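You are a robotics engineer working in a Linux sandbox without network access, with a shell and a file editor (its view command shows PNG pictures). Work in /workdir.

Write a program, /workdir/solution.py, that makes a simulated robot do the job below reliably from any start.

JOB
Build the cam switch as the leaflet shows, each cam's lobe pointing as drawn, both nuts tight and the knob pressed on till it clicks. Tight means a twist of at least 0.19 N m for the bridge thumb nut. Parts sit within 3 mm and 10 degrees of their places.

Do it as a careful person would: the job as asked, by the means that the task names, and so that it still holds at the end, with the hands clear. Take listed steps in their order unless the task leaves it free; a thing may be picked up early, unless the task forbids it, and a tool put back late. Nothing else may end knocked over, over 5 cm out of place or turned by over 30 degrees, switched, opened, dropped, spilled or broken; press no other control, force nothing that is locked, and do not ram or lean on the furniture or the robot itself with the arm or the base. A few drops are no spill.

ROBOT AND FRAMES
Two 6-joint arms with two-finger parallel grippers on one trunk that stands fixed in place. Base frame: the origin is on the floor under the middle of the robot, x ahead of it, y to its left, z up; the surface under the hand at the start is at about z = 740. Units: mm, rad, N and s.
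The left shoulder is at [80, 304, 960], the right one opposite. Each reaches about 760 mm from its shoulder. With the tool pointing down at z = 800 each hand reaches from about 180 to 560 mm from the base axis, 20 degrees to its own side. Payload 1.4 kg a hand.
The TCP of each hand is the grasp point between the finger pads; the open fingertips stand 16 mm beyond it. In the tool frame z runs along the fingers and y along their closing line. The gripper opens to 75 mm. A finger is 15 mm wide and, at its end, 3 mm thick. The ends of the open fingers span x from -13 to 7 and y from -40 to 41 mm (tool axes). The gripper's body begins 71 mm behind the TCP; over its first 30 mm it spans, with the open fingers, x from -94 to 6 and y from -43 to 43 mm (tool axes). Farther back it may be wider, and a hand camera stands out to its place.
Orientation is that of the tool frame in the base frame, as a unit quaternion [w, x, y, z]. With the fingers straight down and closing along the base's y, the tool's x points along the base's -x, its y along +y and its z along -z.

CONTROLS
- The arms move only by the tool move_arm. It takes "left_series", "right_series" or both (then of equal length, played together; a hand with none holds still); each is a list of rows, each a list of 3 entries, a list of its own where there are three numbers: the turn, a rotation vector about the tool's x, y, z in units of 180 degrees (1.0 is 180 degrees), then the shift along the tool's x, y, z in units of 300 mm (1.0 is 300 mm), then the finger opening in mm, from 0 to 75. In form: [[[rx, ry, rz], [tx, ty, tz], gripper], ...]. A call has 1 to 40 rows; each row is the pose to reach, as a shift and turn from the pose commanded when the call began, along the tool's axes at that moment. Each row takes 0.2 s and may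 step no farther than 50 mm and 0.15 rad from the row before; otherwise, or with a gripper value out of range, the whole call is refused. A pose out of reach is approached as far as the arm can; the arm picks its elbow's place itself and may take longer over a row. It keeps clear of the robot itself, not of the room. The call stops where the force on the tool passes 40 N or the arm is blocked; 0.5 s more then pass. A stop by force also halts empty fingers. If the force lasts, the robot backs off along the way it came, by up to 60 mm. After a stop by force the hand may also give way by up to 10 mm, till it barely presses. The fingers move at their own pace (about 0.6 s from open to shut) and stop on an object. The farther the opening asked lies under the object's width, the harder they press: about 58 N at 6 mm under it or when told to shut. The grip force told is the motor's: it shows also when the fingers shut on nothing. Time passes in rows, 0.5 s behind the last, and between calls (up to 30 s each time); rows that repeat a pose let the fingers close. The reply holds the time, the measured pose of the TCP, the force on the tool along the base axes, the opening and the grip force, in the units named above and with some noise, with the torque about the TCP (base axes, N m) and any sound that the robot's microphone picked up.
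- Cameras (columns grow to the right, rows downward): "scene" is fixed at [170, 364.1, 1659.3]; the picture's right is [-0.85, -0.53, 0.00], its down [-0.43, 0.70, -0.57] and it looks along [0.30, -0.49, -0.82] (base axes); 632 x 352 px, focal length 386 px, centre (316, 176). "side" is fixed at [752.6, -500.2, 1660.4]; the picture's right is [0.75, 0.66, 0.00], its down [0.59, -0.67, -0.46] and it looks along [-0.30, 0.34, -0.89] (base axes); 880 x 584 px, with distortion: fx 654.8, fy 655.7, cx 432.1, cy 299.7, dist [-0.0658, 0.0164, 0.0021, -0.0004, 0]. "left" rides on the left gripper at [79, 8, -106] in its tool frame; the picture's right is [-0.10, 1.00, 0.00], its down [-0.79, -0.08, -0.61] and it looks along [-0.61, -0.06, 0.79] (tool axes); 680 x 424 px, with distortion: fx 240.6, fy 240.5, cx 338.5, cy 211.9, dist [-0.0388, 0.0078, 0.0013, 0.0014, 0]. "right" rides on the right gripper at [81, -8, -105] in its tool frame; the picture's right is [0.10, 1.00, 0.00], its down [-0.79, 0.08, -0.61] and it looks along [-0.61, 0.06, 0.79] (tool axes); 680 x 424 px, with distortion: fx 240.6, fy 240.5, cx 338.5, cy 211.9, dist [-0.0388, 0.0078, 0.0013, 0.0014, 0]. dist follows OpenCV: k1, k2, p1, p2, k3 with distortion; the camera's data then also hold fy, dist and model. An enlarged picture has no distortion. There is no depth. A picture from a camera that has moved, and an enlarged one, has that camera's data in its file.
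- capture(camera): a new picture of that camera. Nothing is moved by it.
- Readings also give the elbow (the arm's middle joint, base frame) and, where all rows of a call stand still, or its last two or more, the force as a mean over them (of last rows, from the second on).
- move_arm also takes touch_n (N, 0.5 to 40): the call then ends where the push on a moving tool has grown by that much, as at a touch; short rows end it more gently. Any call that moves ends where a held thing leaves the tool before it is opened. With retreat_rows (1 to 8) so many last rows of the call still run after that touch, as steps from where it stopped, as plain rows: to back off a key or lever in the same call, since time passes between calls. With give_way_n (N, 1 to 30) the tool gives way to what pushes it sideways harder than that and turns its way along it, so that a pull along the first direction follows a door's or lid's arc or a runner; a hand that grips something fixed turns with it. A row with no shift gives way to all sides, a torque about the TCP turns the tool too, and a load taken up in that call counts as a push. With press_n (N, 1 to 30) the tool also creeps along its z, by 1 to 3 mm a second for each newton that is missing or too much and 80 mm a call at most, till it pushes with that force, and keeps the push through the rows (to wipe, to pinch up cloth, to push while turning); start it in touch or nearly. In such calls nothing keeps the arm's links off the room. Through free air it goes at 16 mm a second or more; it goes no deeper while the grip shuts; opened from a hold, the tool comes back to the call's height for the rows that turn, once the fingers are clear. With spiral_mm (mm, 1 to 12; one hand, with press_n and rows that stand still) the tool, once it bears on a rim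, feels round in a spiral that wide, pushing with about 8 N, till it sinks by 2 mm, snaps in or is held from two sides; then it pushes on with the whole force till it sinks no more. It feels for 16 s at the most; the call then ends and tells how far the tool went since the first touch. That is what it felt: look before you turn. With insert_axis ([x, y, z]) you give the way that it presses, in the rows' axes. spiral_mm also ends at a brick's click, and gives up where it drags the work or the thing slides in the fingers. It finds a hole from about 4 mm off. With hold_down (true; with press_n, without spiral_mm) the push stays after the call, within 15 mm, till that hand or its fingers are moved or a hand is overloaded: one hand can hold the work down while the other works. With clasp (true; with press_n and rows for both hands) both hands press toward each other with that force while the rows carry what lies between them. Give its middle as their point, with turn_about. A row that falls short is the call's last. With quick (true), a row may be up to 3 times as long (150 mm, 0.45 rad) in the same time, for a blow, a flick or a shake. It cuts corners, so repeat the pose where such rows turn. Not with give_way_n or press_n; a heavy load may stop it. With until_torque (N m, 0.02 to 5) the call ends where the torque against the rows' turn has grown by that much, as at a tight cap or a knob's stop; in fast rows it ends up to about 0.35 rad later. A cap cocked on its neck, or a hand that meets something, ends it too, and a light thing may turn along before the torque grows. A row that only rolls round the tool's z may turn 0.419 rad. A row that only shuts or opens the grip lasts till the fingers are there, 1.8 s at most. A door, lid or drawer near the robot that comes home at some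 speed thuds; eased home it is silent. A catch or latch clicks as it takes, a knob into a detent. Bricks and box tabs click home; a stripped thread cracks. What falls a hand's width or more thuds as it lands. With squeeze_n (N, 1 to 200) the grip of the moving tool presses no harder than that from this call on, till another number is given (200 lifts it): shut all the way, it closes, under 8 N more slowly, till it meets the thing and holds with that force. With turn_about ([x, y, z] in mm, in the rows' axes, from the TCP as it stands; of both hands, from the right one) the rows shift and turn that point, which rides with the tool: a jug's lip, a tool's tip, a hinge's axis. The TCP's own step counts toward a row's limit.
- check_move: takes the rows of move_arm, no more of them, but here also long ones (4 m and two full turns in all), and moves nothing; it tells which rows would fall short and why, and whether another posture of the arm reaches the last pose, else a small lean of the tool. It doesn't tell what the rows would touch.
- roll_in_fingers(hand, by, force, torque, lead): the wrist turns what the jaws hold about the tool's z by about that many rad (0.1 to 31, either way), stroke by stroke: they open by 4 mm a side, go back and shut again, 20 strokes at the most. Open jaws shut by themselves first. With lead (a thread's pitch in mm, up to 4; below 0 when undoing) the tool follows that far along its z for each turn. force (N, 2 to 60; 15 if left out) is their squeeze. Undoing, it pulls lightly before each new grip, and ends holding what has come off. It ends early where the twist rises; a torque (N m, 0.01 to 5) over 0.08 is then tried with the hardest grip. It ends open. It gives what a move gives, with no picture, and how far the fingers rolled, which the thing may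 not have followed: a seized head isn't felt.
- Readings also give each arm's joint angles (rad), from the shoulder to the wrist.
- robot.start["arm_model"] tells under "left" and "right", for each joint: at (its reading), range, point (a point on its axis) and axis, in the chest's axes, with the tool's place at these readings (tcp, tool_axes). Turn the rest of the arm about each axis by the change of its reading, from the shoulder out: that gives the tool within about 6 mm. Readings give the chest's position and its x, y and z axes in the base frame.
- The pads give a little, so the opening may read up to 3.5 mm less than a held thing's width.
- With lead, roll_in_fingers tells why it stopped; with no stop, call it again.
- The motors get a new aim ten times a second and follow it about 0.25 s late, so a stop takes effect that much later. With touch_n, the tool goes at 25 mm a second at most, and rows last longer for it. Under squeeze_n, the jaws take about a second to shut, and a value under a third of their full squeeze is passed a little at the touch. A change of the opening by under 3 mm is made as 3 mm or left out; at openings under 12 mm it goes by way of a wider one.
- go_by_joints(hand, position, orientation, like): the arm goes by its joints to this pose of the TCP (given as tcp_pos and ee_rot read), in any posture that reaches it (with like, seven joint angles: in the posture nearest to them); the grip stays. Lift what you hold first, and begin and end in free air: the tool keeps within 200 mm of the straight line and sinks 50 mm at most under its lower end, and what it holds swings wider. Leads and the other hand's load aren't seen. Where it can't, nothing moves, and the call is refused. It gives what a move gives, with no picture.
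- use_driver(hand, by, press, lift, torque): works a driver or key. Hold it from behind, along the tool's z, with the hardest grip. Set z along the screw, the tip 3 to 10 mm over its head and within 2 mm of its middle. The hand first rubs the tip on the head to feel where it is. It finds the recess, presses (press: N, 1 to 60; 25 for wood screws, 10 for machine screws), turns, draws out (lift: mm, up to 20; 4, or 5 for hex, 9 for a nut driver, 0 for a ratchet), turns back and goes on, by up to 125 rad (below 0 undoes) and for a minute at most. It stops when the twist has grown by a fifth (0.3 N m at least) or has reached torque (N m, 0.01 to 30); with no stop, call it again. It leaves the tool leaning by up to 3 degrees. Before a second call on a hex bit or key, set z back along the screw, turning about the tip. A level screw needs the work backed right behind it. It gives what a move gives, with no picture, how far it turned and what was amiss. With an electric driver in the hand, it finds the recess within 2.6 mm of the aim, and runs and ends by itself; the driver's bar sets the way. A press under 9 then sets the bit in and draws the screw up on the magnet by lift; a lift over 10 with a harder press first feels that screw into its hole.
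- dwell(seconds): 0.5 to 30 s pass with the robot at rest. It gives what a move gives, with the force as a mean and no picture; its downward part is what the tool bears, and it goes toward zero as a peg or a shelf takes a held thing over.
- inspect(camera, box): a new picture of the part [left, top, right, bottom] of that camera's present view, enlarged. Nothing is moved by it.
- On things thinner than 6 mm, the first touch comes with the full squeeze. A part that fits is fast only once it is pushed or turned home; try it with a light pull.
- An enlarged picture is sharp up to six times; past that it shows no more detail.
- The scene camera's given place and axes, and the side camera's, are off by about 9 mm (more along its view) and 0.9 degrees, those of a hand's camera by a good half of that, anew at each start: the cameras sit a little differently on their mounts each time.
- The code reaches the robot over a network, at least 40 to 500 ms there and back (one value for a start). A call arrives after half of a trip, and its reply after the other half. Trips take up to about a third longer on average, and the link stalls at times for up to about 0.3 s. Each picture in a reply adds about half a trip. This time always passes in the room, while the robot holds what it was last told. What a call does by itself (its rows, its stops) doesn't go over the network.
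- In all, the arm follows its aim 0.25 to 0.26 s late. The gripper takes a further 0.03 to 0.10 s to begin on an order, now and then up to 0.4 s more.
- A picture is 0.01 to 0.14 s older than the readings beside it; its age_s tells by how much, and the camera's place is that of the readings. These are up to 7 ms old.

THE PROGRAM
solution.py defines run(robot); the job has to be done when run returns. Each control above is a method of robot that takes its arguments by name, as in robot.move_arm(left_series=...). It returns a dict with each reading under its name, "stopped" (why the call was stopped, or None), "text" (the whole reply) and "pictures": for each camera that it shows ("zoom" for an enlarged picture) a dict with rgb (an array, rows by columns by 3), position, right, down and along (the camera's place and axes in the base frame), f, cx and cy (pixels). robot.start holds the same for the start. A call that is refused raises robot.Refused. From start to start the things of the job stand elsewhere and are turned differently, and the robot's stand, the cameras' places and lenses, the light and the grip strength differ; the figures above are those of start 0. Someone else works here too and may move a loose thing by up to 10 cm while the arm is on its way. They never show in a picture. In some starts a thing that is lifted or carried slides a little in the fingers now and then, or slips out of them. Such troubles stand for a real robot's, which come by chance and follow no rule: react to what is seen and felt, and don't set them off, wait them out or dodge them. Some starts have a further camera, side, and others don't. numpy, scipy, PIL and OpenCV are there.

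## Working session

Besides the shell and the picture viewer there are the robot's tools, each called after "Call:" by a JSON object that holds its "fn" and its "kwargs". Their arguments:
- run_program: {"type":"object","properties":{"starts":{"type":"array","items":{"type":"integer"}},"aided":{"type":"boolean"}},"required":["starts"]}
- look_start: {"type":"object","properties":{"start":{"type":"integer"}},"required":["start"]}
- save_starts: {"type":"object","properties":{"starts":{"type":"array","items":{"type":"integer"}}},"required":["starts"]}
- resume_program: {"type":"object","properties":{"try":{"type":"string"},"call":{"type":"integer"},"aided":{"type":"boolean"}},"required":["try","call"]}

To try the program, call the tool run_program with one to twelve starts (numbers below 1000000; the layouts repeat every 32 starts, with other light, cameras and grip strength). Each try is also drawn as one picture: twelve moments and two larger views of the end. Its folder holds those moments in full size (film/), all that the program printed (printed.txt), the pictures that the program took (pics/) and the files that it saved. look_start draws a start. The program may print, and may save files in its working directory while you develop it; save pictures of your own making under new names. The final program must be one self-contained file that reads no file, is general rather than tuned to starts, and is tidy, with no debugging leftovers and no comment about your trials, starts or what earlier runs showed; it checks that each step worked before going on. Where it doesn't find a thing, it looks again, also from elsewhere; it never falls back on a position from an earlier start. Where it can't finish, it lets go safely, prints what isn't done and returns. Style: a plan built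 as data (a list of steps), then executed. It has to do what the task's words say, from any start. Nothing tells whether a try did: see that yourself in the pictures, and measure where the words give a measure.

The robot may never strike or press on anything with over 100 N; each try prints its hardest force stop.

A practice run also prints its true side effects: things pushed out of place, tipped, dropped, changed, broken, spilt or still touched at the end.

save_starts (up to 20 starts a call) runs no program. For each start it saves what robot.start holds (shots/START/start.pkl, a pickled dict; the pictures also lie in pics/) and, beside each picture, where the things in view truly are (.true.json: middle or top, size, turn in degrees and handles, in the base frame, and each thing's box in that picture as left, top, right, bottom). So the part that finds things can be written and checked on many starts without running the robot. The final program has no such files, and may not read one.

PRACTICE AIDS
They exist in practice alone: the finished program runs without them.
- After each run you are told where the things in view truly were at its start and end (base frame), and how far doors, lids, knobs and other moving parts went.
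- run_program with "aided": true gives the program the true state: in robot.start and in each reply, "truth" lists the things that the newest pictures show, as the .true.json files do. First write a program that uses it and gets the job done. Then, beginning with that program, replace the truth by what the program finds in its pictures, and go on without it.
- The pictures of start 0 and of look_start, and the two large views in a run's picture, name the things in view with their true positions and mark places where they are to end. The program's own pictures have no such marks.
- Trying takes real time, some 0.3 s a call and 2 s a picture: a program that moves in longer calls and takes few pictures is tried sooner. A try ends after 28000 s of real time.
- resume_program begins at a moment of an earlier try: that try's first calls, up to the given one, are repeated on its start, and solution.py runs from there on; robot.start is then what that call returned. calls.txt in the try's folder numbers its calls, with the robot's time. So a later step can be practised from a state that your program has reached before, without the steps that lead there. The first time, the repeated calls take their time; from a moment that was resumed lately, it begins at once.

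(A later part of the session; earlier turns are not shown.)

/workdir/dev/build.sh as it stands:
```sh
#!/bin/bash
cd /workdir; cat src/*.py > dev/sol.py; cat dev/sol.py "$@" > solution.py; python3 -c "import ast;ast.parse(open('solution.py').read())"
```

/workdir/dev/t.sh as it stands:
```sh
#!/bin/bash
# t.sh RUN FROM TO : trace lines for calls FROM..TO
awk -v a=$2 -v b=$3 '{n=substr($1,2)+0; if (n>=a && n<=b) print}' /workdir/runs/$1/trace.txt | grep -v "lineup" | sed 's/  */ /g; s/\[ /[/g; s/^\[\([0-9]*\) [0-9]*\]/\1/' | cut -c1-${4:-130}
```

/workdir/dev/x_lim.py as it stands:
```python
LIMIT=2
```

Call:
{"fn": "run_program", "kwargs": {"starts": [44,45]}}

```text
start 44: the program ran to its end; ended at 207 s after 145 calls; force stops 0; side effects: none; picture: runs/032_start44/film.png
truly, at the start (base frame, mm): cam switch base middle [484.0, 75.0, 789.0], turned -103.0 degrees; fibre barrier middle [550.0, 383.0, 757.0], turned -90.0 degrees; lever switch middle [567.0, 446.0, 745.0], turned -58.0 degrees; red cam middle [477.0, -73.0, 756.0], turned 0.0 degrees; fibre barrier middle [550.0, 331.0, 757.0], turned -90.0 degrees; lever switch middle [652.0, 457.0, 745.0], turned 158.0 degrees; yellow cam middle [477.0, -133.0, 756.0], turned 0.0 degrees; fibre barrier middle [550.0, 279.0, 757.0], turned -90.0 degrees; lever switch middle [630.0, 201.0, 753.0], turned -3.0 degrees; blue cam middle [537.0, -154.0, 756.0], turned -138.0 degrees; fibre barrier middle [550.0, 227.0, 757.0], turned -90.0 degrees; lever switch middle [478.0, 249.0, 753.0], turned 30.0 degrees; white cam middle [635.0, -125.0, 756.0], turned -12.0 degrees; switch bridge middle [630.0, -220.0, 752.0], turned -6.0 degrees; bridge thumb nut middle [441.0, 458.0,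 747.0], turned -110.0 degrees; bridge thumb nut middle [642.0, 247.0, 751.0], turned 40.0 degrees
truly, at the end (base frame, mm): cam switch base middle [484.0, 75.0, 789.0], turned -103.0 degrees; fibre barrier middle [550.0, 383.0, 757.0], turned -90.0 degrees; lever switch middle [567.0, 446.0, 745.0], turned -58.0 degrees; red cam middle [477.0, -73.0, 756.0], turned 0.0 degrees; fibre barrier middle [550.0, 331.0, 757.0], turned -90.0 degrees; lever switch middle [652.0, 457.0, 745.0], turned 158.0 degrees; yellow cam middle [477.0, -133.0, 756.0], turned 0.0 degrees; fibre barrier middle [550.0, 279.0, 757.0], turned -90.0 degrees; lever switch middle [630.0, 201.0, 753.0], turned -3.0 degrees; blue cam middle [537.0, -154.0, 756.0], turned -138.0 degrees; fibre barrier middle [488.0, 92.0, 758.0], turned -103.0 degrees; lever switch middle [488.0, 94.0, 766.0], turned -103.0 degrees; white cam middle [635.0, -125.0, 756.0], turned -12.0 degrees; switch bridge middle [630.0, -220.0, 752.0], turned -6.0 degrees; bridge thumb nut middle [441.0, 458.0, 747.0], turned -110.0 degrees; bridge thumb nut middle [642.0, 247.0, 751.0], turned 40.0 degrees
real 434 cpu 29 MB 160

start 45: the program ran to its end; ended at 272 s after 163 calls; force stops 0; side effects: none; picture: runs/032_start45/film.png
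truly, at the start (base frame, mm): cam switch base middle [502.0, 87.0, 789.0], turned -107.0 degrees; fibre barrier middle [550.0, 383.0, 757.0], turned -90.0 degrees; lever switch middle [492.0, 319.0, 753.0], turned -104.0 degrees; red cam middle [435.0, -104.0, 756.0], turned 153.0 degrees; fibre barrier middle [550.0, 331.0, 757.0], turned -90.0 degrees; lever switch middle [668.0, 422.0, 745.0], turned 89.0 degrees; yellow cam middle [460.0, -277.0, 748.0], turned 111.0 degrees; fibre barrier middle [550.0, 279.0, 757.0], turned -90.0 degrees; lever switch middle [428.0, 316.0, 751.0], turned 59.0 degrees; blue cam middle [518.0, -132.0, 756.0], turned 154.0 degrees; fibre barrier middle [550.0, 227.0, 757.0], turned -90.0 degrees; lever switch middle [480.0, 228.0, 753.0], turned -90.0 degrees; white cam middle [541.0, -73.0, 756.0], turned 0.0 degrees; switch bridge middle [638.0, -197.0, 751.0], turned -79.0 degrees; bridge thumb nut middle [613.0, 444.0, 747.0], turned -85.0 degrees; bridge thumb nut middle [631.0, 202.0, 755.0], turned -72.0 degrees
truly, at the end (base frame, mm): cam switch base middle [502.0, 87.0, 789.0], turned -107.0 degrees; fibre barrier middle [550.0, 383.0, 757.0], turned -90.0 degrees; lever switch middle [492.0, 319.0, 753.0], turned -104.0 degrees; red cam middle [435.0, -104.0, 756.0], turned 153.0 degrees; fibre barrier middle [550.0, 331.0, 757.0], turned -90.0 degrees; lever switch middle [668.0, 422.0, 745.0], turned 89.0 degrees; yellow cam middle [460.0, -277.0, 748.0], turned 111.0 degrees; fibre barrier middle [507.0, 103.0, 758.0], turned -107.0 degrees; lever switch middle [507.0, 105.0, 766.0], turned -107.0 degrees; blue cam middle [518.0, -132.0, 756.0], turned 154.0 degrees; fibre barrier middle [550.0, 227.0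, 757.0], turned -90.0 degrees; lever switch middle [480.0, 228.0, 753.0], turned -90.0 degrees; white cam middle [541.0, -73.0, 756.0], turned 0.0 degrees; switch bridge middle [638.0, -197.0, 751.0], turned -79.0 degrees; bridge thumb nut middle [613.0, 444.0, 747.0], turned -85.0 degrees; bridge thumb nut middle [631.0, 202.0, 755.0], turned -72.0 degrees
real 595 cpu 38 MB 161
```

```bash
cd /workdir; grep -h "entered\|TROUBLE\|SEAT" runs/032*/trace.txt | sed 's/  */ /g' | cut -c1-120; echo "LIMIT=99" > dev/x_lim.py; dev/build.sh dev/rec.py dev/x_main.py dev/x_lim.py
```

```text
[79 118] entered [-0.18 -0.41 -2.04] [ 0.03 -0.12 0.29]
[82 121] entered [ -0.61 -0.16 -10.84] [-0.07 0.52 0.19]
[89 132] SEAT 0 0.8 [ 0.04 -0.23 -0.15] [0.28 0.19 0.34]
[132 186] entered [-0.04 -0.2 -6.39] [ 0.54 -0.18 0.09]
[145 206] SEAT 1 0.77 [-0.24 -0.33 -0.12] [-0.15 -0.13 0.14]
[64 112] entered [-0.55 -0.41 -7.55] [-1.87 0.52 0.44]
[71 124] SEAT 0 0.82 [-0.34 0.3 0. ] [-0.07 0.15 0.22]
[113 209] entered [-0.01 0.01 -2.12] [-0.76 0.49 -0.23]
[116 212] entered [ 0.03 0.15 -1.78] [ 0.03 -0.28 0.08]
[131 226] entered [-1.19 -0.47 -3.41] [-0.95 -0.23 0.06]
[134 230] entered [ -1.29 -0.03 -10.4 ] [ 0.09 -0.08 0.12]
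[163 271] SEAT 1 0.68 [-0.11 0.44 0.11] [ 0.08 0.39 -0.13]
```

```bash
cd /workdir; dev/t.sh 032_start45 95 163 | grep -v " base \| grip " | cut -c1-100
```

```text
96 again 0.59 [1.18 1.13 -0.37] [-0.76 -0.66 0.53]
97 sunk 7.64 [-0.9 -1.17 0.49]
98 closed 27.1 54.3
100 route 1 left 1.2 0.0 2.45
104 gap 39.2 [-5.02 10. ] [5.89 0.5 -0.11] 1.73
107 gap 10.93 [-3.7 1.38] [0.06 0.43 0.64] 1.03
110 gap 10.65 [-0.07 3.46] [0.53 -0.06 -0.14] 0.95
113 entered [-0.01 0.01 -2.12] [-0.76 0.49 -0.23]
116 entered [0.03 0.15 -1.78] [0.03 -0.28 0.08]
119 gap 12.55 [0.16 -1.37] [0.02 -0.39 0. ] 0.51
124 gap 13.82 [-1.78 2.67] [0.99 0.27 -0.06] 0.56
128 gap 14.17 [-0.7 4.38] [1.2 -0.08 0.05] 0.68
131 entered [-1.19 -0.47 -3.41] [-0.95 -0.23 0.06]
134 entered [-1.29 -0.03 -10.4 ] [0.09 -0.08 0.12]
135 slide [-0.3 0.34 43.91] [0.48 -0.29 -0.25]
136 slide [-0.55 0.47 43.61] [0.48 -0.29 -0.25]
143 stall [-1.29 0.41 44.06] [0.42 -0.16 -0.2 ]
144 slide [-1.08 0.43 43.57] [0.59 -0.14 -0.27]
151 stall [-1.58 0.02 43.8 ] [0.56 -0.26 -0.28]
152 slide [-0.95 0.13 43.41] [0.65 -0.33 -0.27]
159 stall [-1.46 0.18 43.51] [0.31 -0.1 -0.25]
163 SEAT 1 0.68 [-0.11 0.44 0.11] [0.08 0.39 -0.13]
163 === step 2 red cam
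```

Call:
{"fn": "run_program", "kwargs": {"starts": [75,77,78,81,82,84,54,55,56,57,58,69]}}

```text
start 75: the program ran to its end; ended at 1802 s after 931 calls; force stops 0; side effects: none; picture: runs/033_start75/film.png
truly, at the start (base frame, mm): cam switch base middle [507.0, -37.0, 789.0], turned -82.0 degrees; fibre barrier middle [550.0, 283.0, 757.0], turned -90.0 degrees; lever switch middle [606.0, 321.0, 749.0], turned -77.0 degrees; red cam middle [423.0, -210.0, 752.0], turned -123.0 degrees; fibre barrier middle [550.0, 231.0, 757.0], turned -90.0 degrees; lever switch middle [436.0, 349.0, 745.0], turned 171.0 degrees; yellow cam middle [584.0, -377.0, 748.0], turned 24.0 degrees; fibre barrier middle [550.0, 179.0, 757.0], turned -90.0 degrees; lever switch middle [480.0, 180.0, 753.0], turned -90.0 degrees; blue cam middle [508.0, -295.0, 756.0], turned 0.0 degrees; fibre barrier middle [550.0, 127.0, 757.0], turned -90.0 degrees; lever switch middle [480.0, 128.0, 753.0], turned -90.0 degrees; white cam middle [574.0, -197.0, 756.0], turned -71.0 degrees; switch bridge middle [639.0, -239.0, 751.0], turned 78.0 degrees; bridge thumb nut middle [551.0, 348.0, 747.0], turned -139.0 degrees; bridge thumb nut middle [644.0, 111.0, 749.0], turned 29.0 degrees
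truly, at the end (base frame, mm): cam switch base middle [506.0, -37.0, 789.0], turned -83.0 degrees; fibre barrier middle [504.0, -20.0, 758.0], turned -83.0 degrees; lever switch middle [504.0, -18.0, 812.0], turned -83.0 degrees; red cam middle [511.0, -50.0, 764.0], turned 7.0 degrees; fibre barrier middle [504.0, -20.0, 774.0], turned -82.0 degrees; lever switch middle [504.0, -19.0, 766.0], turned -81.0 degrees; yellow cam middle [504.0, -50.0, 779.0], turned -173.0 degrees; fibre barrier middle [504.0, -20.0, 789.0], turned -83.0 degrees; lever switch middle [504.0, -19.0, 781.0], turned -82.0 degrees; blue cam middle [508.0, -53.0, 794.0], turned -85.0 degrees; fibre barrier middle [504.0, -20.0, 804.0], turned -83.0 degrees; lever switch middle [504.0, -18.0, 797.0], turned -84.0 degrees; white cam middle [504.0, -50.0, 810.0], turned -172.0 degrees; switch bridge middle [506.0, -36.0, 823.0], turned -82.0 degrees; bridge thumb nut middle [499.0, 19.0, 834.0], turned 150.0 degrees; bridge thumb nut middle [513.0, -92.0, 834.0], turned -138.0 degrees
Trying again: the bridge cannot be made out in the hand.
real 4554 cpu 158 MB 279

start 77: the program ran to its end; ended at 1989 s after 1124 calls; force stops 0; side effects: none; picture: runs/033_start77/film.png
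truly, at the start (base frame, mm): cam switch base middle [502.0, 87.0, 789.0], turned -107.0 degrees; fibre barrier middle [550.0, 383.0, 757.0], turned -90.0 degrees; lever switch middle [492.0, 320.0, 753.0], turned -104.0 degrees; red cam middle [435.0, -104.0, 756.0], turned 153.0 degrees; fibre barrier middle [550.0, 331.0, 757.0], turned -90.0 degrees; lever switch middle [668.0, 422.0, 745.0], turned 89.0 degrees; yellow cam middle [460.0, -277.0, 748.0], turned 111.0 degrees; fibre barrier middle [550.0, 279.0, 757.0], turned -90.0 degrees; lever switch middle [428.0, 316.0, 751.0], turned 59.0 degrees; blue cam middle [518.0, -132.0, 756.0], turned 154.0 degrees; fibre barrier middle [550.0, 227.0, 757.0], turned -90.0 degrees; lever switch middle [480.0, 229.0, 753.0], turned -90.0 degrees; white cam middle [541.0, -73.0, 756.0], turned 0.0 degrees; switch bridge middle [638.0, -197.0, 751.0], turned -79.0 degrees; bridge thumb nut middle [613.0, 444.0, 747.0], turned -85.0 degrees; bridge thumb nut middle [631.0, 202.0, 755.0], turned -72.0 degrees
truly, at the end (base frame, mm): cam switch base middle [501.0, 87.0, 789.0], turned -107.0 degrees; fibre barrier middle [507.0, 104.0, 774.0], turned 73.0 degrees; lever switch middle [506.0, 106.0, 797.0], turned -107.0 degrees; red cam middle [500.0, 74.0, 764.0], turned -17.0 degrees; fibre barrier middle [506.0, 104.0, 789.0], turned 73.0 degrees; lever switch middle [506.0, 105.0, 812.0], turned -107.0 degrees; yellow cam middle [494.0, 76.0, 779.0], turned 163.0 degrees; fibre barrier middle [506.0, 104.0, 758.0], turned -107.0 degrees; lever switch middle [507.0, 105.0, 766.0], turned -107.0 degrees; blue cam middle [496.0, 72.0, 794.0], turned -107.0 degrees; fibre barrier middle [506.0, 104.0, 804.0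], turned -107.0 degrees; lever switch middle [506.0, 105.0, 781.0], turned -108.0 degrees; white cam middle [494.0, 76.0, 810.0], turned 163.0 degrees; switch bridge middle [501.0, 88.0, 823.0], turned -107.0 degrees; bridge thumb nut middle [518.0, 141.0, 834.0], turned -176.0 degrees; bridge thumb nut middle [484.0, 34.0, 834.0], turned -163.0 degrees
Trying again: the base is not where it was.
Trying again: the switch does not go over its posts.
Trying again: the bridge cannot be made out in the hand.
real 5150 cpu 182 MB 282

start 78: the program ran to its end; ended at 1826 s after 956 calls; force stops 0; side effects: none; picture: runs/033_start78/film.png
truly, at the start (base frame, mm): cam switch base middle [496.0, 161.0, 789.0], turned -81.0 degrees; fibre barrier middle [550.0, 483.0, 757.0], turned -90.0 degrees; lever switch middle [499.0, 546.0, 745.0], turned -169.0 degrees; red cam middle [477.0, 27.0, 756.0], turned 0.0 degrees; fibre barrier middle [550.0, 431.0, 757.0], turned -90.0 degrees; lever switch middle [563.0, 557.0, 745.0], turned -58.0 degrees; yellow cam middle [440.0, -185.0, 748.0], turned 176.0 degrees; fibre barrier middle [550.0, 379.0, 757.0], turned -90.0 degrees; lever switch middle [480.0, 380.0, 753.0], turned -90.0 degrees; blue cam middle [668.0, -73.0, 748.0], turned 33.0 degrees; fibre barrier middle [550.0, 327.0, 757.0], turned -90.0 degrees; lever switch middle [480.0, 328.0, 753.0], turned -90.0 degrees; white cam middle [541.0, 27.0, 756.0], turned 0.0 degrees; switch bridge middle [448.0, -34.0, 752.0], turned -11.0 degrees; bridge thumb nut middle [644.0, 438.0, 749.0], turned 85.0 degrees; bridge thumb nut middle [609.0, 365.0, 755.0], turned -90.0 degrees
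truly, at the end (base frame, mm): cam switch base middle [495.0, 161.0, 789.0], turned -81.0 degrees; fibre barrier middle [493.0, 178.0, 774.0], turned 99.0 degrees; lever switch middle [492.0, 180.0, 797.0], turned -82.0 degrees; red cam middle [501.0, 149.0, 764.0], turned 9.0 degrees; fibre barrier middle [493.0, 178.0, 758.0], turned -81.0 degrees; lever switch middle [492.0, 179.0, 812.0], turned -81.0 degrees; yellow cam middle [494.0, 148.0, 779.0], turned -171.0 degrees; fibre barrier middle [492.0, 178.0, 804.0], turned 99.0 degrees; lever switch middle [492.0, 179.0, 766.0], turned -81.0 degrees; blue cam middle [497.0, 145.0, 794.0], turned -81.0 degrees; fibre barrier middle [492.0, 178.0, 789.0], turned 99.0 degrees; lever switch middle [492.0, 180.0, 781.0], turned -81.0 degrees; white cam middle [494.0, 148.0, 810.0], turned -171.0 degrees; switch bridge middle [495.0, 161.0, 823.0], turned -81.0 degrees; bridge thumb nut middle [504.0, 106.0, 834.0], turned -11.0 degrees; bridge thumb nut middle [486.0, 217.0, 834.0], turned 175.0 degrees
Trying again: the switch is no longer where it was seen.
Trying again: the switch cannot be made out in the hand.
Trying again: the left arm was stopped on its way.
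Trying again: the left arm was stopped on its way.
real 4867 cpu 164 MB 280

start 81: the program ran to its end; ended at 1658 s after 934 calls; force stops 0; side effects: none; picture: runs/033_start81/film.png
truly, at the start (base frame, mm): cam switch base middle [525.0, 39.0, 789.0], turned -113.0 degrees; fibre barrier middle [550.0, 333.0, 757.0], turned -90.0 degrees; lever switch middle [654.0, 280.0, 745.0], turned 7.0 degrees; red cam middle [429.0, -168.0, 754.0], turned 156.0 degrees; fibre barrier middle [550.0, 281.0, 757.0], turned -90.0 degrees; lever switch middle [584.0, 386.0, 745.0], turned -93.0 degrees; yellow cam middle [435.0, -225.0, 756.0], turned -162.0 degrees; fibre barrier middle [550.0, 229.0, 757.0], turned -90.0 degrees; lever switch middle [429.0, 259.0, 750.0], turned -14.0 degrees; blue cam middle [492.0, -276.0, 756.0], turned -94.0 degrees; fibre barrier middle [550.0, 177.0, 757.0], turned -90.0 degrees; lever switch middle [480.0, 178.0, 753.0], turned -90.0 degrees; white cam middle [635.0, -97.0, 756.0], turned 96.0 degrees; switch bridge middle [640.0, -204.0, 751.0], turned 104.0 degrees; bridge thumb nut middle [437.0, 352.0, 755.0], turned -115.0 degrees; bridge thumb nut middle [628.0, 193.0, 755.0], turned -61.0 degrees
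truly, at the end (base frame, mm): cam switch base middle [525.0, 39.0, 789.0], turned -113.0 degrees; fibre barrier middle [532.0, 55.0, 789.0], turned -114.0 degrees; lever switch middle [532.0, 56.0, 797.0], turned -113.0 degrees; red cam middle [523.0, 26.0, 764.0], turned -26.0 degrees; fibre barrier middle [532.0, 55.0, 774.0], turned -113.0 degrees; lever switch middle [532.0, 56.0, 781.0], turned -114.0 degrees; yellow cam middle [517.0, 29.0, 779.0], turned 157.0 degrees; fibre barrier middle [532.0, 55.0, 758.0], turned -113.0 degrees; lever switch middle [532.0, 56.0, 812.0], turned -113.0 degrees; blue cam middle [519.0, 24.0, 794.0], turned -113.0 degrees; fibre barrier middle [531.0, 55.0, 804.0], turned -113.0 degrees; lever switch middle [532.0, 57.0, 766.0], turned -113.0 degrees; white cam middle [517.0, 29.0, 810.0], turned 157.0 degrees; switch bridge middle [524.0, 39.0, 823.0], turned -113.0 degrees; bridge thumb nut middle [547.0, 91.0, 834.0], turned -149.0 degrees; bridge thumb nut middle [503.0, -12.0, 834.0], turned -119.0 degrees
Trying again: the base is not where it was.
Trying again: the bridge cannot be made out in the hand.
real 4647 cpu 174 MB 275

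start 82: the program ran to its end; ended at 2562 s after 1262 calls; force stops 0; side effects: none; picture: runs/033_start82/film.png
truly, at the start (base frame, mm): cam switch base middle [544.0, -61.0, 789.0], turned -80.0 degrees; fibre barrier middle [550.0, 233.0, 757.0], turned -90.0 degrees; lever switch middle [562.0, 305.0, 745.0], turned 5.0 degrees; red cam middle [477.0, -223.0, 756.0], turned 0.0 degrees; fibre barrier middle [550.0, 181.0, 757.0], turned -90.0 degrees; lever switch middle [614.0, 244.0, 753.0], turned 91.0 degrees; yellow cam middle [673.0, -367.0, 748.0], turned -137.0 degrees; fibre barrier middle [550.0, 129.0, 757.0], turned -90.0 degrees; lever switch middle [430.0, 220.0, 750.0], turned -178.0 degrees; blue cam middle [521.0, -434.0, 748.0], turned 70.0 degrees; fibre barrier middle [550.0, 77.0, 757.0], turned -90.0 degrees; lever switch middle [495.0, 122.0, 753.0], turned -125.0 degrees; white cam middle [550.0, -270.0, 756.0], turned -42.0 degrees; switch bridge middle [603.0, -285.0, 752.0], turned -90.0 degrees; bridge thumb nut middle [499.0, 310.0, 747.0], turned -3.0 degrees; bridge thumb nut middle [626.0, 83.0, 755.0], turned -33.0 degrees
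truly, at the end (base frame, mm): cam switch base middle [543.0, -62.0, 789.0], turned -80.0 degrees; fibre barrier middle [541.0, -45.0, 804.0], turned -80.0 degrees; lever switch middle [540.0, -44.0, 797.0], turned -80.0 degrees; red cam middle [549.0, -74.0, 764.0], turned 10.0 degrees; fibre barrier middle [541.0, -45.0, 758.0], turned -79.0 degrees; lever switch middle [540.0, -44.0, 812.0], turned -80.0 degrees; yellow cam middle [542.0, -75.0, 779.0], turned -170.0 degrees; fibre barrier middle [540.0, -45.0, 774.0], turned -81.0 degrees; lever switch middle [540.0, -44.0, 766.0], turned -82.0 degrees; blue cam middle [546.0, -78.0, 794.0], turned -80.0 degrees; fibre barrier middle [540.0, -45.0, 789.0], turned -79.0 degrees; lever switch middle [540.0, -44.0, 781.0], turned -81.0 degrees; white cam middle [542.0, -75.0, 810.0], turned -170.0 degrees; switch bridge middle [543.0, -62.0, 823.0], turned -80.0 degrees; bridge thumb nut middle [534.0, -7.0, 834.0], turned -36.0 degrees; bridge thumb nut middle [553.0, -117.0, 834.0], turned -128.0 degrees
Trying again: the switch cannot be made out in the hand.
Trying again: the bridge has slid in the fingers.
real 5853 cpu 164 MB 283

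start 84: the program ran to its end; ended at 1699 s after 923 calls; force stops 0; side effects: none; picture: runs/033_start84/film.png
truly, at the start (base frame, mm): cam switch base middle [486.0, -36.0, 789.0], turned -88.0 degrees; fibre barrier middle [550.0, 283.0, 757.0], turned -90.0 degrees; lever switch middle [466.0, 343.0, 745.0], turned 142.0 degrees; red cam middle [477.0, -173.0, 756.0], turned 0.0 degrees; fibre barrier middle [550.0, 231.0, 757.0], turned -90.0 degrees; lever switch middle [606.0, 299.0, 753.0], turned -44.0 degrees; yellow cam middle [531.0, -287.0, 756.0], turned 59.0 degrees; fibre barrier middle [550.0, 179.0, 757.0], turned -90.0 degrees; lever switch middle [426.0, 265.0, 749.0], turned 9.0 degrees; blue cam middle [463.0, -341.0, 752.0], turned 44.0 degrees; fibre barrier middle [550.0, 127.0, 757.0], turned -90.0 degrees; lever switch middle [480.0, 128.0, 753.0], turned -90.0 degrees; white cam middle [546.0, -220.0, 756.0], turned -148.0 degrees; switch bridge middle [660.0, -340.0, 744.0], turned 70.0 degrees; bridge thumb nut middle [673.0, 265.0, 747.0], turned -22.0 degrees; bridge thumb nut middle [643.0, 179.0, 751.0], turned 115.0 degrees
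truly, at the end (base frame, mm): cam switch base middle [486.0, -35.0, 789.0], turned -88.0 degrees; fibre barrier middle [486.0, -18.0, 774.0], turned 92.0 degrees; lever switch middle [486.0, -17.0, 781.0], turned -88.0 degrees; red cam middle [490.0, -48.0, 764.0], turned 2.0 degrees; fibre barrier middle [485.0, -19.0, 758.0], turned -88.0 degrees; lever switch middle [485.0, -17.0, 812.0], turned -87.0 degrees; yellow cam middle [483.0, -49.0, 779.0], turned -178.0 degrees; fibre barrier middle [486.0, -18.0, 789.0], turned -89.0 degrees; lever switch middle [485.0, -17.0, 766.0], turned -88.0 degrees; blue cam middle [487.0, -52.0, 794.0], turned -88.0 degrees; fibre barrier middle [485.0, -19.0, 804.0], turned -89.0 degrees; lever switch middle [486.0, -17.0, 797.0], turned -89.0 degrees; white cam middle [483.0, -49.0, 810.0], turned -176.0 degrees; switch bridge middle [486.0, -36.0, 823.0], turned -88.0 degrees; bridge thumb nut middle [484.0, 20.0, 834.0], turned -120.0 degrees; bridge thumb nut middle [488.0, -91.0, 834.0], turned 44.0 degrees
Trying again: there is no room to take the bridge.
Trying again: there is no room to take the bridge.
Trying again: the bridge cannot be made out in the hand.
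real 4593 cpu 222 MB 286

start 54: the program ran to its end; ended at 1886 s after 958 calls; force stops 0; side effects: none; picture: runs/033_start54/film.png
truly, at the start (base frame, mm): cam switch base middle [492.0, -55.0, 789.0], turned -79.0 degrees; fibre barrier middle [550.0, 233.0, 757.0], turned -90.0 degrees; lever switch middle [500.0, 216.0, 753.0], turned 118.0 degrees; red cam middle [477.0, -223.0, 756.0], turned 0.0 degrees; fibre barrier middle [550.0, 181.0, 757.0], turned -90.0 degrees; lever switch middle [634.0, 296.0, 745.0], turned 85.0 degrees; yellow cam middle [445.0, -407.0, 748.0], turned 169.0 degrees; fibre barrier middle [550.0, 129.0, 757.0], turned -90.0 degrees; lever switch middle [431.0, 227.0, 752.0], turned -106.0 degrees; blue cam middle [479.0, -316.0, 756.0], turned 21.0 degrees; fibre barrier middle [550.0, 77.0, 757.0], turned -90.0 degrees; lever switch middle [480.0, 78.0, 753.0], turned -90.0 degrees; white cam middle [575.0, -244.0, 756.0], turned 34.0 degrees; switch bridge middle [562.0, -358.0, 752.0], turned 85.0 degrees; bridge thumb nut middle [509.0, 291.0, 747.0], turned 176.0 degrees; bridge thumb nut middle [654.0, 111.0, 752.0], turned -97.0 degrees
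truly, at the end (base frame, mm): cam switch base middle [492.0, -55.0, 789.0], turned -79.0 degrees; fibre barrier middle [488.0, -38.0, 804.0], turned -79.0 degrees; lever switch middle [488.0, -36.0, 797.0], turned -78.0 degrees; red cam middle [497.0, -66.0, 764.0], turned 11.0 degrees; fibre barrier middle [489.0, -37.0, 758.0], turned -79.0 degrees; lever switch middle [488.0, -36.0, 812.0], turned -79.0 degrees; yellow cam middle [490.0, -68.0, 779.0], turned -169.0 degrees; fibre barrier middle [488.0, -38.0, 774.0], turned -79.0 degrees; lever switch middle [488.0, -37.0, 766.0], turned -79.0 degrees; blue cam middle [494.0, -71.0, 794.0], turned -79.0 degrees; fibre barrier middle [488.0, -38.0, 789.0], turned -81.0 degrees; lever switch middle [488.0, -37.0, 781.0], turned -79.0 degrees; white cam middle [490.0, -68.0, 810.0], turned -169.0 degrees; switch bridge middle [491.0, -55.0, 823.0], turned -79.0 degrees; bridge thumb nut middle [481.0, 0.0, 834.0], turned 129.0 degrees; bridge thumb nut middle [503.0, -110.0, 834.0], turned -98.0 degrees
real 4874 cpu 164 MB 290

start 55: the program ran to its end; ended at 2381 s after 1266 calls; force stops 0; side effects: none; picture: runs/033_start55/film.png
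truly, at the start (base frame, mm): cam switch base middle [541.0, 79.0, 789.0], turned -71.0 degrees; fibre barrier middle [550.0, 383.0, 757.0], turned -90.0 degrees; lever switch middle [503.0, 451.0, 745.0], turned -126.0 degrees; red cam middle [477.0, -73.0, 756.0], turned 0.0 degrees; fibre barrier middle [550.0, 331.0, 757.0], turned -90.0 degrees; lever switch middle [482.0, 351.0, 753.0], turned 19.0 degrees; yellow cam middle [487.0, -158.0, 756.0], turned -116.0 degrees; fibre barrier middle [550.0, 279.0, 757.0], turned -90.0 degrees; lever switch middle [426.0, 320.0, 749.0], turned 17.0 degrees; blue cam middle [573.0, -253.0, 748.0], turned -28.0 degrees; fibre barrier middle [550.0, 227.0, 757.0], turned -90.0 degrees; lever switch middle [480.0, 229.0, 753.0], turned -90.0 degrees; white cam middle [549.0, -110.0, 756.0], turned -41.0 degrees; switch bridge middle [603.0, -135.0, 752.0], turned -90.0 degrees; bridge thumb nut middle [662.0, 318.0, 747.0], turned -168.0 degrees; bridge thumb nut middle [493.0, 290.0, 755.0], turned -143.0 degrees
truly, at the end (base frame, mm): cam switch base middle [541.0, 79.0, 789.0], turned -71.0 degrees; fibre barrier middle [536.0, 95.0, 804.0], turned 109.0 degrees; lever switch middle [535.0, 97.0, 812.0], turned -72.0 degrees; red cam middle [549.0, 68.0, 764.0], turned 22.0 degrees; fibre barrier middle [536.0, 96.0, 789.0], turned -71.0 degrees; lever switch middle [535.0, 97.0, 797.0], turned -71.0 degrees; yellow cam middle [542.0, 66.0, 779.0], turned -162.0 degrees; fibre barrier middle [536.0, 95.0, 774.0], turned -71.0 degrees; lever switch middle [536.0, 96.0, 766.0], turned -71.0 degrees; blue cam middle [547.0, 64.0, 794.0], turned -71.0 degrees; fibre barrier middle [536.0, 95.0, 758.0], turned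 109.0 degrees; lever switch middle [535.0, 96.0, 781.0], turned -70.0 degrees; white cam middle [543.0, 66.0, 810.0], turned -161.0 degrees; switch bridge middle [541.0, 79.0, 823.0], turned -71.0 degrees; bridge thumb nut middle [560.0, 26.0, 834.0], turned 124.0 degrees; bridge thumb nut middle [523.0, 132.0, 834.0], turned -167.0 degrees
Trying again: the white cam is no longer where it was seen.
real 6368 cpu 191 MB 274

start 56: the program ran to its end; ended at 2012 s after 1093 calls; force stops 0; side effects: none; picture: runs/033_start56/film.png
truly, at the start (base frame, mm): cam switch base middle [529.0, 73.0, 789.0], turned -92.0 degrees; fibre barrier middle [550.0, 383.0, 757.0], turned -90.0 degrees; lever switch middle [440.0, 457.0, 745.0], turned -136.0 degrees; red cam middle [604.0, -126.0, 756.0], turned -4.0 degrees; fibre barrier middle [550.0, 331.0, 757.0], turned -90.0 degrees; lever switch middle [439.0, 394.0, 753.0], turned 64.0 degrees; yellow cam middle [477.0, -133.0, 756.0], turned 0.0 degrees; fibre barrier middle [550.0, 279.0, 757.0], turned -90.0 degrees; lever switch middle [431.0, 303.0, 752.0], turned 92.0 degrees; blue cam middle [444.0, -198.0, 756.0], turned -84.0 degrees; fibre barrier middle [550.0, 227.0, 757.0], turned -90.0 degrees; lever switch middle [480.0, 228.0, 753.0], turned -90.0 degrees; white cam middle [534.0, -93.0, 756.0], turned 133.0 degrees; switch bridge middle [576.0, -229.0, 752.0], turned 121.0 degrees; bridge thumb nut middle [634.0, 439.0, 747.0], turned -108.0 degrees; bridge thumb nut middle [605.0, 225.0, 755.0], turned -51.0 degrees
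truly, at the end (base frame, mm): cam switch base middle [529.0, 73.0, 789.0], turned -93.0 degrees; fibre barrier middle [529.0, 90.0, 804.0], turned 87.0 degrees; lever switch middle [529.0, 91.0, 781.0], turned -93.0 degrees; red cam middle [531.0, 60.0, 764.0], turned -4.0 degrees; fibre barrier middle [529.0, 90.0, 789.0], turned 88.0 degrees; lever switch middle [530.0, 92.0, 766.0], turned -93.0 degrees; yellow cam middle [524.0, 61.0, 779.0], turned 177.0 degrees; fibre barrier middle [529.0, 91.0, 774.0], turned -93.0 degrees; lever switch middle [529.0, 92.0, 812.0], turned -93.0 degrees; blue cam middle [528.0, 57.0, 794.0], turned -93.0 degrees; fibre barrier middle [530.0, 90.0, 758.0], turned -93.0 degrees; lever switch middle [529.0, 91.0, 797.0], turned -93.0 degrees; white cam middle [524.0, 61.0, 810.0], turned 177.0 degrees; switch bridge middle [528.0, 74.0, 823.0], turned -93.0 degrees; bridge thumb nut middle [526.0, 17.0, 834.0], turned 146.0 degrees; bridge thumb nut middle [531.0, 129.0, 834.0], turned -111.0 degrees
real 5146 cpu 161 MB 276

start 57: the program ran to its end; ended at 1724 s after 921 calls; force stops 0; side effects: none; picture: runs/033_start57/film.png
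truly, at the start (base frame, mm): cam switch base middle [479.0, -83.0, 789.0], turned -105.0 degrees; fibre barrier middle [550.0, 233.0, 757.0], turned -90.0 degrees; lever switch middle [604.0, 207.0, 753.0], turned 150.0 degrees; red cam middle [477.0, -223.0, 756.0], turned 0.0 degrees; fibre barrier middle [550.0, 181.0, 757.0], turned -90.0 degrees; lever switch middle [493.0, 145.0, 753.0], turned 60.0 degrees; yellow cam middle [468.0, -392.0, 752.0], turned 118.0 degrees; fibre barrier middle [550.0, 129.0, 757.0], turned -90.0 degrees; lever switch middle [430.0, 162.0, 751.0], turned -80.0 degrees; blue cam middle [637.0, -430.0, 748.0], turned 121.0 degrees; fibre barrier middle [550.0, 77.0, 757.0], turned -90.0 degrees; lever switch middle [501.0, 84.0, 753.0], turned 152.0 degrees; white cam middle [555.0, -278.0, 756.0], turned 109.0 degrees; switch bridge middle [603.0, -285.0, 752.0], turned -90.0 degrees; bridge thumb nut middle [620.0, 307.0, 747.0], turned 108.0 degrees; bridge thumb nut middle [607.0, 135.0, 755.0], turned -10.0 degrees
truly, at the end (base frame, mm): cam switch base middle [479.0, -83.0, 789.0], turned -105.0 degrees; fibre barrier middle [484.0, -66.0, 774.0], turned -106.0 degrees; lever switch middle [484.0, -65.0, 812.0], turned -105.0 degrees; red cam middle [479.0, -96.0, 764.0], turned -15.0 degrees; fibre barrier middle [484.0, -66.0, 758.0], turned -105.0 degrees; lever switch middle [484.0, -65.0, 781.0], turned -105.0 degrees; yellow cam middle [473.0, -94.0, 779.0], turned 165.0 degrees; fibre barrier middle [484.0, -66.0, 804.0], turned -105.0 degrees; lever switch middle [484.0, -65.0, 766.0], turned -105.0 degrees; blue cam middle [476.0, -98.0, 794.0], turned -104.0 degrees; fibre barrier middle [484.0, -66.0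, 789.0], turned -105.0 degrees; lever switch middle [484.0, -65.0, 797.0], turned -104.0 degrees; white cam middle [473.0, -94.0, 810.0], turned 165.0 degrees; switch bridge middle [480.0, -83.0, 823.0], turned -105.0 degrees; bridge thumb nut middle [465.0, -137.0, 834.0], turned 1.0 degrees; bridge thumb nut middle [494.0, -28.0, 834.0], turned -110.0 degrees
Trying again: the bridge cannot be made out in the hand.
Trying again: the left arm was stopped on its way.
real 4434 cpu 154 MB 226

start 58: the program ran to its end; ended at 1820 s after 1004 calls; force stops 0; side effects: none; picture: runs/033_start58/film.png
truly, at the start (base frame, mm): cam switch base middle [519.0, 108.0, 789.0], turned -94.0 degrees; fibre barrier middle [550.0, 383.0, 757.0], turned -90.0 degrees; lever switch middle [643.0, 294.0, 750.0], turned -29.0 degrees; red cam middle [477.0, -73.0, 756.0], turned 0.0 degrees; fibre barrier middle [550.0, 331.0, 757.0], turned -90.0 degrees; lever switch middle [609.0, 445.0, 745.0], turned -100.0 degrees; yellow cam middle [535.0, -277.0, 748.0], turned 55.0 degrees; fibre barrier middle [550.0, 279.0, 757.0], turned -90.0 degrees; lever switch middle [504.0, 286.0, 753.0], turned 17.0 degrees; blue cam middle [558.0, -191.0, 756.0], turned 156.0 degrees; fibre barrier middle [550.0, 227.0, 757.0], turned -90.0 degrees; lever switch middle [437.0, 287.0, 753.0], turned -20.0 degrees; white cam middle [548.0, -94.0, 756.0], turned 33.0 degrees; switch bridge middle [647.0, -222.0, 750.0], turned -66.0 degrees; bridge thumb nut middle [444.0, 455.0, 747.0], turned 146.0 degrees; bridge thumb nut middle [620.0, 232.0, 755.0], turned -39.0 degrees
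truly, at the end (base frame, mm): cam switch base middle [519.0, 108.0, 789.0], turned -94.0 degrees; fibre barrier middle [520.0, 125.0, 774.0], turned 86.0 degrees; lever switch middle [520.0, 127.0, 812.0], turned -93.0 degrees; red cam middle [521.0, 95.0, 764.0], turned -4.0 degrees; fibre barrier middle [520.0, 126.0, 804.0], turned -94.0 degrees; lever switch middle [520.0, 127.0, 797.0], turned -94.0 degrees; yellow cam middle [515.0, 96.0, 779.0], turned 176.0 degrees; fibre barrier middle [520.0, 125.0, 789.0], turned -94.0 degrees; lever switch middle [520.0, 127.0, 781.0], turned -95.0 degrees; blue cam middle [518.0, 92.0, 794.0], turned -94.0 degrees; fibre barrier middle [520.0, 125.0, 758.0], turned -93.0 degrees; lever switch middle [520.0, 127.0, 766.0], turned -95.0 degrees; white cam middle [515.0, 96.0, 810.0], turned 176.0 degrees; switch bridge middle [519.0, 108.0, 823.0], turned -94.0 degrees; bridge thumb nut middle [523.0, 164.0, 834.0], turned 72.0 degrees; bridge thumb nut middle [515.0, 52.0, 834.0], turned -100.0 degrees
Trying again: the switch is no longer where it was seen.
real 4524 cpu 188 MB 280

start 69: the program ran to its end; ended at 1860 s after 943 calls; force stops 0; side effects: none; picture: runs/033_start69/film.png
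truly, at the start (base frame, mm): cam switch base middle [535.0, 92.0, 789.0], turned -117.0 degrees; fibre barrier middle [550.0, 383.0, 757.0], turned -90.0 degrees; lever switch middle [516.0, 441.0, 745.0], turned 157.0 degrees; red cam middle [477.0, -73.0, 756.0], turned 0.0 degrees; fibre barrier middle [550.0, 331.0, 757.0], turned -90.0 degrees; lever switch middle [439.0, 316.0, 753.0], turned -167.0 degrees; yellow cam middle [584.0, -290.0, 748.0], turned 9.0 degrees; fibre barrier middle [550.0, 279.0, 757.0], turned -90.0 degrees; lever switch middle [502.0, 274.0, 753.0], turned -84.0 degrees; blue cam middle [443.0, -185.0, 756.0], turned -167.0 degrees; fibre barrier middle [550.0, 227.0, 757.0], turned -90.0 degrees; lever switch middle [480.0, 228.0, 753.0], turned -90.0 degrees; white cam middle [533.0, -115.0, 756.0], turned 22.0 degrees; switch bridge middle [603.0, -135.0, 752.0], turned -90.0 degrees; bridge thumb nut middle [663.0, 308.0, 747.0], turned 70.0 degrees; bridge thumb nut middle [609.0, 265.0, 755.0], turned -90.0 degrees
truly, at the end (base frame, mm): cam switch base middle [535.0, 92.0, 789.0], turned -118.0 degrees; fibre barrier middle [543.0, 107.0, 804.0], turned -117.0 degrees; lever switch middle [544.0, 108.0, 812.0], turned -117.0 degrees; red cam middle [532.0, 79.0, 764.0], turned -25.0 degrees; fibre barrier middle [543.0, 107.0, 789.0], turned -117.0 degrees; lever switch middle [544.0, 108.0, 766.0], turned -118.0 degrees; yellow cam middle [527.0, 82.0, 779.0], turned 152.0 degrees; fibre barrier middle [543.0, 107.0, 758.0], turned -117.0 degrees; lever switch middle [544.0, 108.0, 797.0], turned -118.0 degrees; blue cam middle [528.0, 77.0, 794.0], turned -117.0 degrees; fibre barrier middle [543.0, 107.0, 774.0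], turned -118.0 degrees; lever switch middle [544.0, 109.0, 781.0], turned -118.0 degrees; white cam middle [526.0, 82.0, 810.0], turned 152.0 degrees; switch bridge middle [536.0, 92.0, 823.0], turned -118.0 degrees; bridge thumb nut middle [509.0, 42.0, 834.0], turned -26.0 degrees; bridge thumb nut middle [561.0, 142.0, 834.0], turned -134.0 degrees
Trying again: the bridge has slipped out.
Trying again: the knob is no longer where it was seen.
real 5280 cpu 157 MB 284
```

```bash
cd /workdir; ls runs | tail -30; grep -h "tighten\|press" runs/033*/trace.txt | head -100
```

```text
029_start39
029_start40
029_start41
030_start0
031_start42
031_start43
031_start44
031_start45
031_start46
031_start47
031_start48
031_start49
031_start50
031_start51
031_start52
031_start53
032_start44
032_start45
033_start54
033_start55
033_start56
033_start57
033_start58
033_start69
033_start75
033_start77
033_start78
033_start81
033_start82
033_start84
[733 1350] tighten [0.06 0.07 0.03 0.07 0.02 0.02 0.07 0.02 0.01 0.03 0.08 0.13 0.19 0.24 0.32 0.43]
[910 1804] tighten [0.03 0.18 0.3  0.41]
[950 1872] press 10 [1.7, 0.8, 9.4] None
[951 1874] press 14 [-0.7, -0.7, 12.3] None
[952 1875] press 18 [-0.4, 0.4, 16.0] None
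[953 1876] press 22 [-3.2, -2.0, 19.4] snap
[758 1446] tighten [0.36 0.45]
[933 1891] tighten [0.24 0.37]
[987 1978] press 10 [-1.5, 0.9, 8.6] None
[988 1980] press 14 [-2.4, 0.8, 12.2] None
[989 1981] press 18 [3.4, -2.6, 18.5] None
[990 1983] press 22 [-0.2, 0.0, 20.4] None
[991 1984] press 26 [-5.4, 1.5, 22.1] None
[992 1986] press 30 [-1.3, 0.5, 4.2] None
[1006 2005] press 10 [0.4, 0.1, 9.6] None
[1007 2007] press 14 [-0.3, -0.9, 12.3] None
[1008 2008] press 18 [5.2, -2.3, 17.4] None
[1009 2010] press 22 [-1.7, 1.0, 20.5] None
[1010 2012] press 26 [-4.1, 0.9, 23.3] None
[1011 2014] press 30 [-1.3, 0.5, 4.5] None
[1025 2033] press 10 [-3.2, 1.7, 8.5] None
[1026 2034] press 14 [1.6, -1.6, 13.8] None
[1027 2036] press 18 [0.6, -1.3, 17.3] None
[1028 2038] press 22 [-2.4, 0.8, 20.1] None
[1029 2039] press 26 [3.7, -1.1, 23.9] None
[1030 2041] press 30 [1.2, 0.0, 3.9] None
[1044 2060] press 10 [-1.1, -0.8, 9.9] None
[1045 2062] press 14 [-5.1, 2.8, 11.6] None
[1046 2063] press 18 [2.7, -1.4, 16.9] None
[1047 2065] press 22 [4.1, -2.0, 20.6] None
[1048 2066] press 26 [4.7, -1.5, 24.9] None
[1049 2068] press 30 [-1.8, 0.9, 4.0] None
[1063 2088] press 10 [6.3, -2.4, 12.5] None
[1064 2089] press 14 [4.7, -1.3, 14.3] None
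[1065 2091] press 18 [-1.9, 1.3, 16.4] None
[1066 2092] press 22 [-3.1, 0.9, 20.4] None
[1067 2094] press 26 [1.3, -0.7, 23.5] None
[1068 2096] press 30 [0.3, 0.9, 3.9] None
[1082 2115] press 10 [6.4, -3.2, 11.5] None
[1083 2117] press 14 [6.3, -2.8, 15.1] None
[1084 2118] press 18 [1.1, -0.1, 17.4] None
[1085 2120] press 22 [-0.4, 1.2, 21.4] None
[1086 2121] press 26 [-0.4, 0.4, 23.7] None
[1087 2123] press 30 [-0.8, 1.3, 3.1] None
[1101 2142] press 10 [0.4, -1.2, 8.6] None
[1102 2143] press 14 [-0.9, 0.4, 12.2] None
[1103 2145] press 18 [0.3, 0.9, 16.0] None
[1104 2146] press 22 [-0.7, 0.0, 21.1] None
[1105 2148] press 26 [1.1, -0.7, 23.8] None
[1106 2150] press 30 [-0.9, 0.7, 4.6] None
[1120 2169] press 10 [7.5, -4.2, 11.1] None
[1121 2170] press 14 [6.8, -3.7, 15.1] None
[1122 2172] press 18 [4.0, -1.8, 17.7] None
[1123 2173] press 22 [0.3, -0.9, 20.7] None
[1124 2175] press 26 [2.0, -0.1, 24.5] None
[1125 2177] press 30 [0.4, -0.3, 4.6] None
[1139 2196] press 10 [-3.0, 0.7, 9.6] None
[1140 2198] press 14 [-0.5, 0.8, 12.6] None
[1141 2199] press 18 [-1.0, 1.0, 17.0] None
[1142 2201] press 22 [-1.9, 1.2, 19.9] None
[1143 2202] press 26 [-1.3, 0.1, 23.4] None
[1144 2205] press 30 [-0.4, -0.1, 3.9] None
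[1158 2224] press 10 [-1.6, 2.3, 8.6] None
[1159 2225] press 14 [-5.5, 3.4, 11.1] None
[1160 2227] press 18 [-3.4, 2.2, 15.2] None
[1161 2228] press 22 [-1.1, 0.7, 20.4] None
[1162 2230] press 26 [-2.6, 0.7, 25.1] None
[1163 2232] press 30 [-0.5, 0.3, 4.6] None
[1177 2251] press 10 [0.5, 0.4, 8.6] None
[1178 2252] press 14 [-4.2, 1.8, 11.8] None
[1179 2254] press 18 [-0.3, 0.5, 16.3] None
[1180 2255] press 22 [-1.8, 1.2, 20.4] None
[1181 2257] press 26 [1.8, -1.3, 23.5] None
[1182 2259] press 30 [-0.8, -0.1, 3.9] None
[1196 2278] press 10 [-3.8, 1.0, 8.4] None
[1197 2279] press 14 [-2.1, 1.9, 12.6] None
[1198 2281] press 18 [-0.1, 0.6, 16.4] None
[1199 2282] press 22 [1.8, -1.2, 20.1] None
[1200 2284] press 26 [-3.7, 1.7, 22.1] None
[1201 2286] press 30 [-1.1, 0.9, 4.1] None
[1215 2305] press 10 [3.9, -2.6, 10.2] None
[1216 2306] press 14 [3.7, -0.7, 13.8] None
[1217 2308] press 18 [1.2, 0.1, 17.1] None
[1218 2309] press 22 [-3.0, 1.0, 19.3] None
[1219 2311] press 26 [-0.9, -0.2, 25.1] None
[1220 2313] press 30 [-0.9, 0.3, 3.8] None
[1234 2332] press 10 [4.4, -2.4, 9.9] None
[1235 2334] press 14 [2.7, -2.5, 12.7] None
[1236 2335] press 18 [1.4, -1.4, 17.0] None
[1237 2337] press 22 [1.4, -1.1, 20.9] None
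[1238 2338] press 26 [-0.4, -0.8, 23.2] None
[1239 2340] press 30 [-1.5, 0.8, 3.1] None
[1253 2359] press 10 [1.1, -1.0, 9.2] None
[1254 2361] press 14 [-3.0, 1.4, 12.5] None
[1255 2362] press 18 [-0.6, 0.9, 17.4] None
[1256 2364] press 22 [-1.5, 0.3, 20.1] None
[1257 2366] press 26 [2.6, -1.5, 24.6] None
[1258 2367] press 30 [5.8, -2.6, 27.2] None
[1259 2368] press 34 [-1.7, 0.8, 4.1] snap
[883 1538] tighten [0.21 0.05 0.02 0.29 0.45]
```

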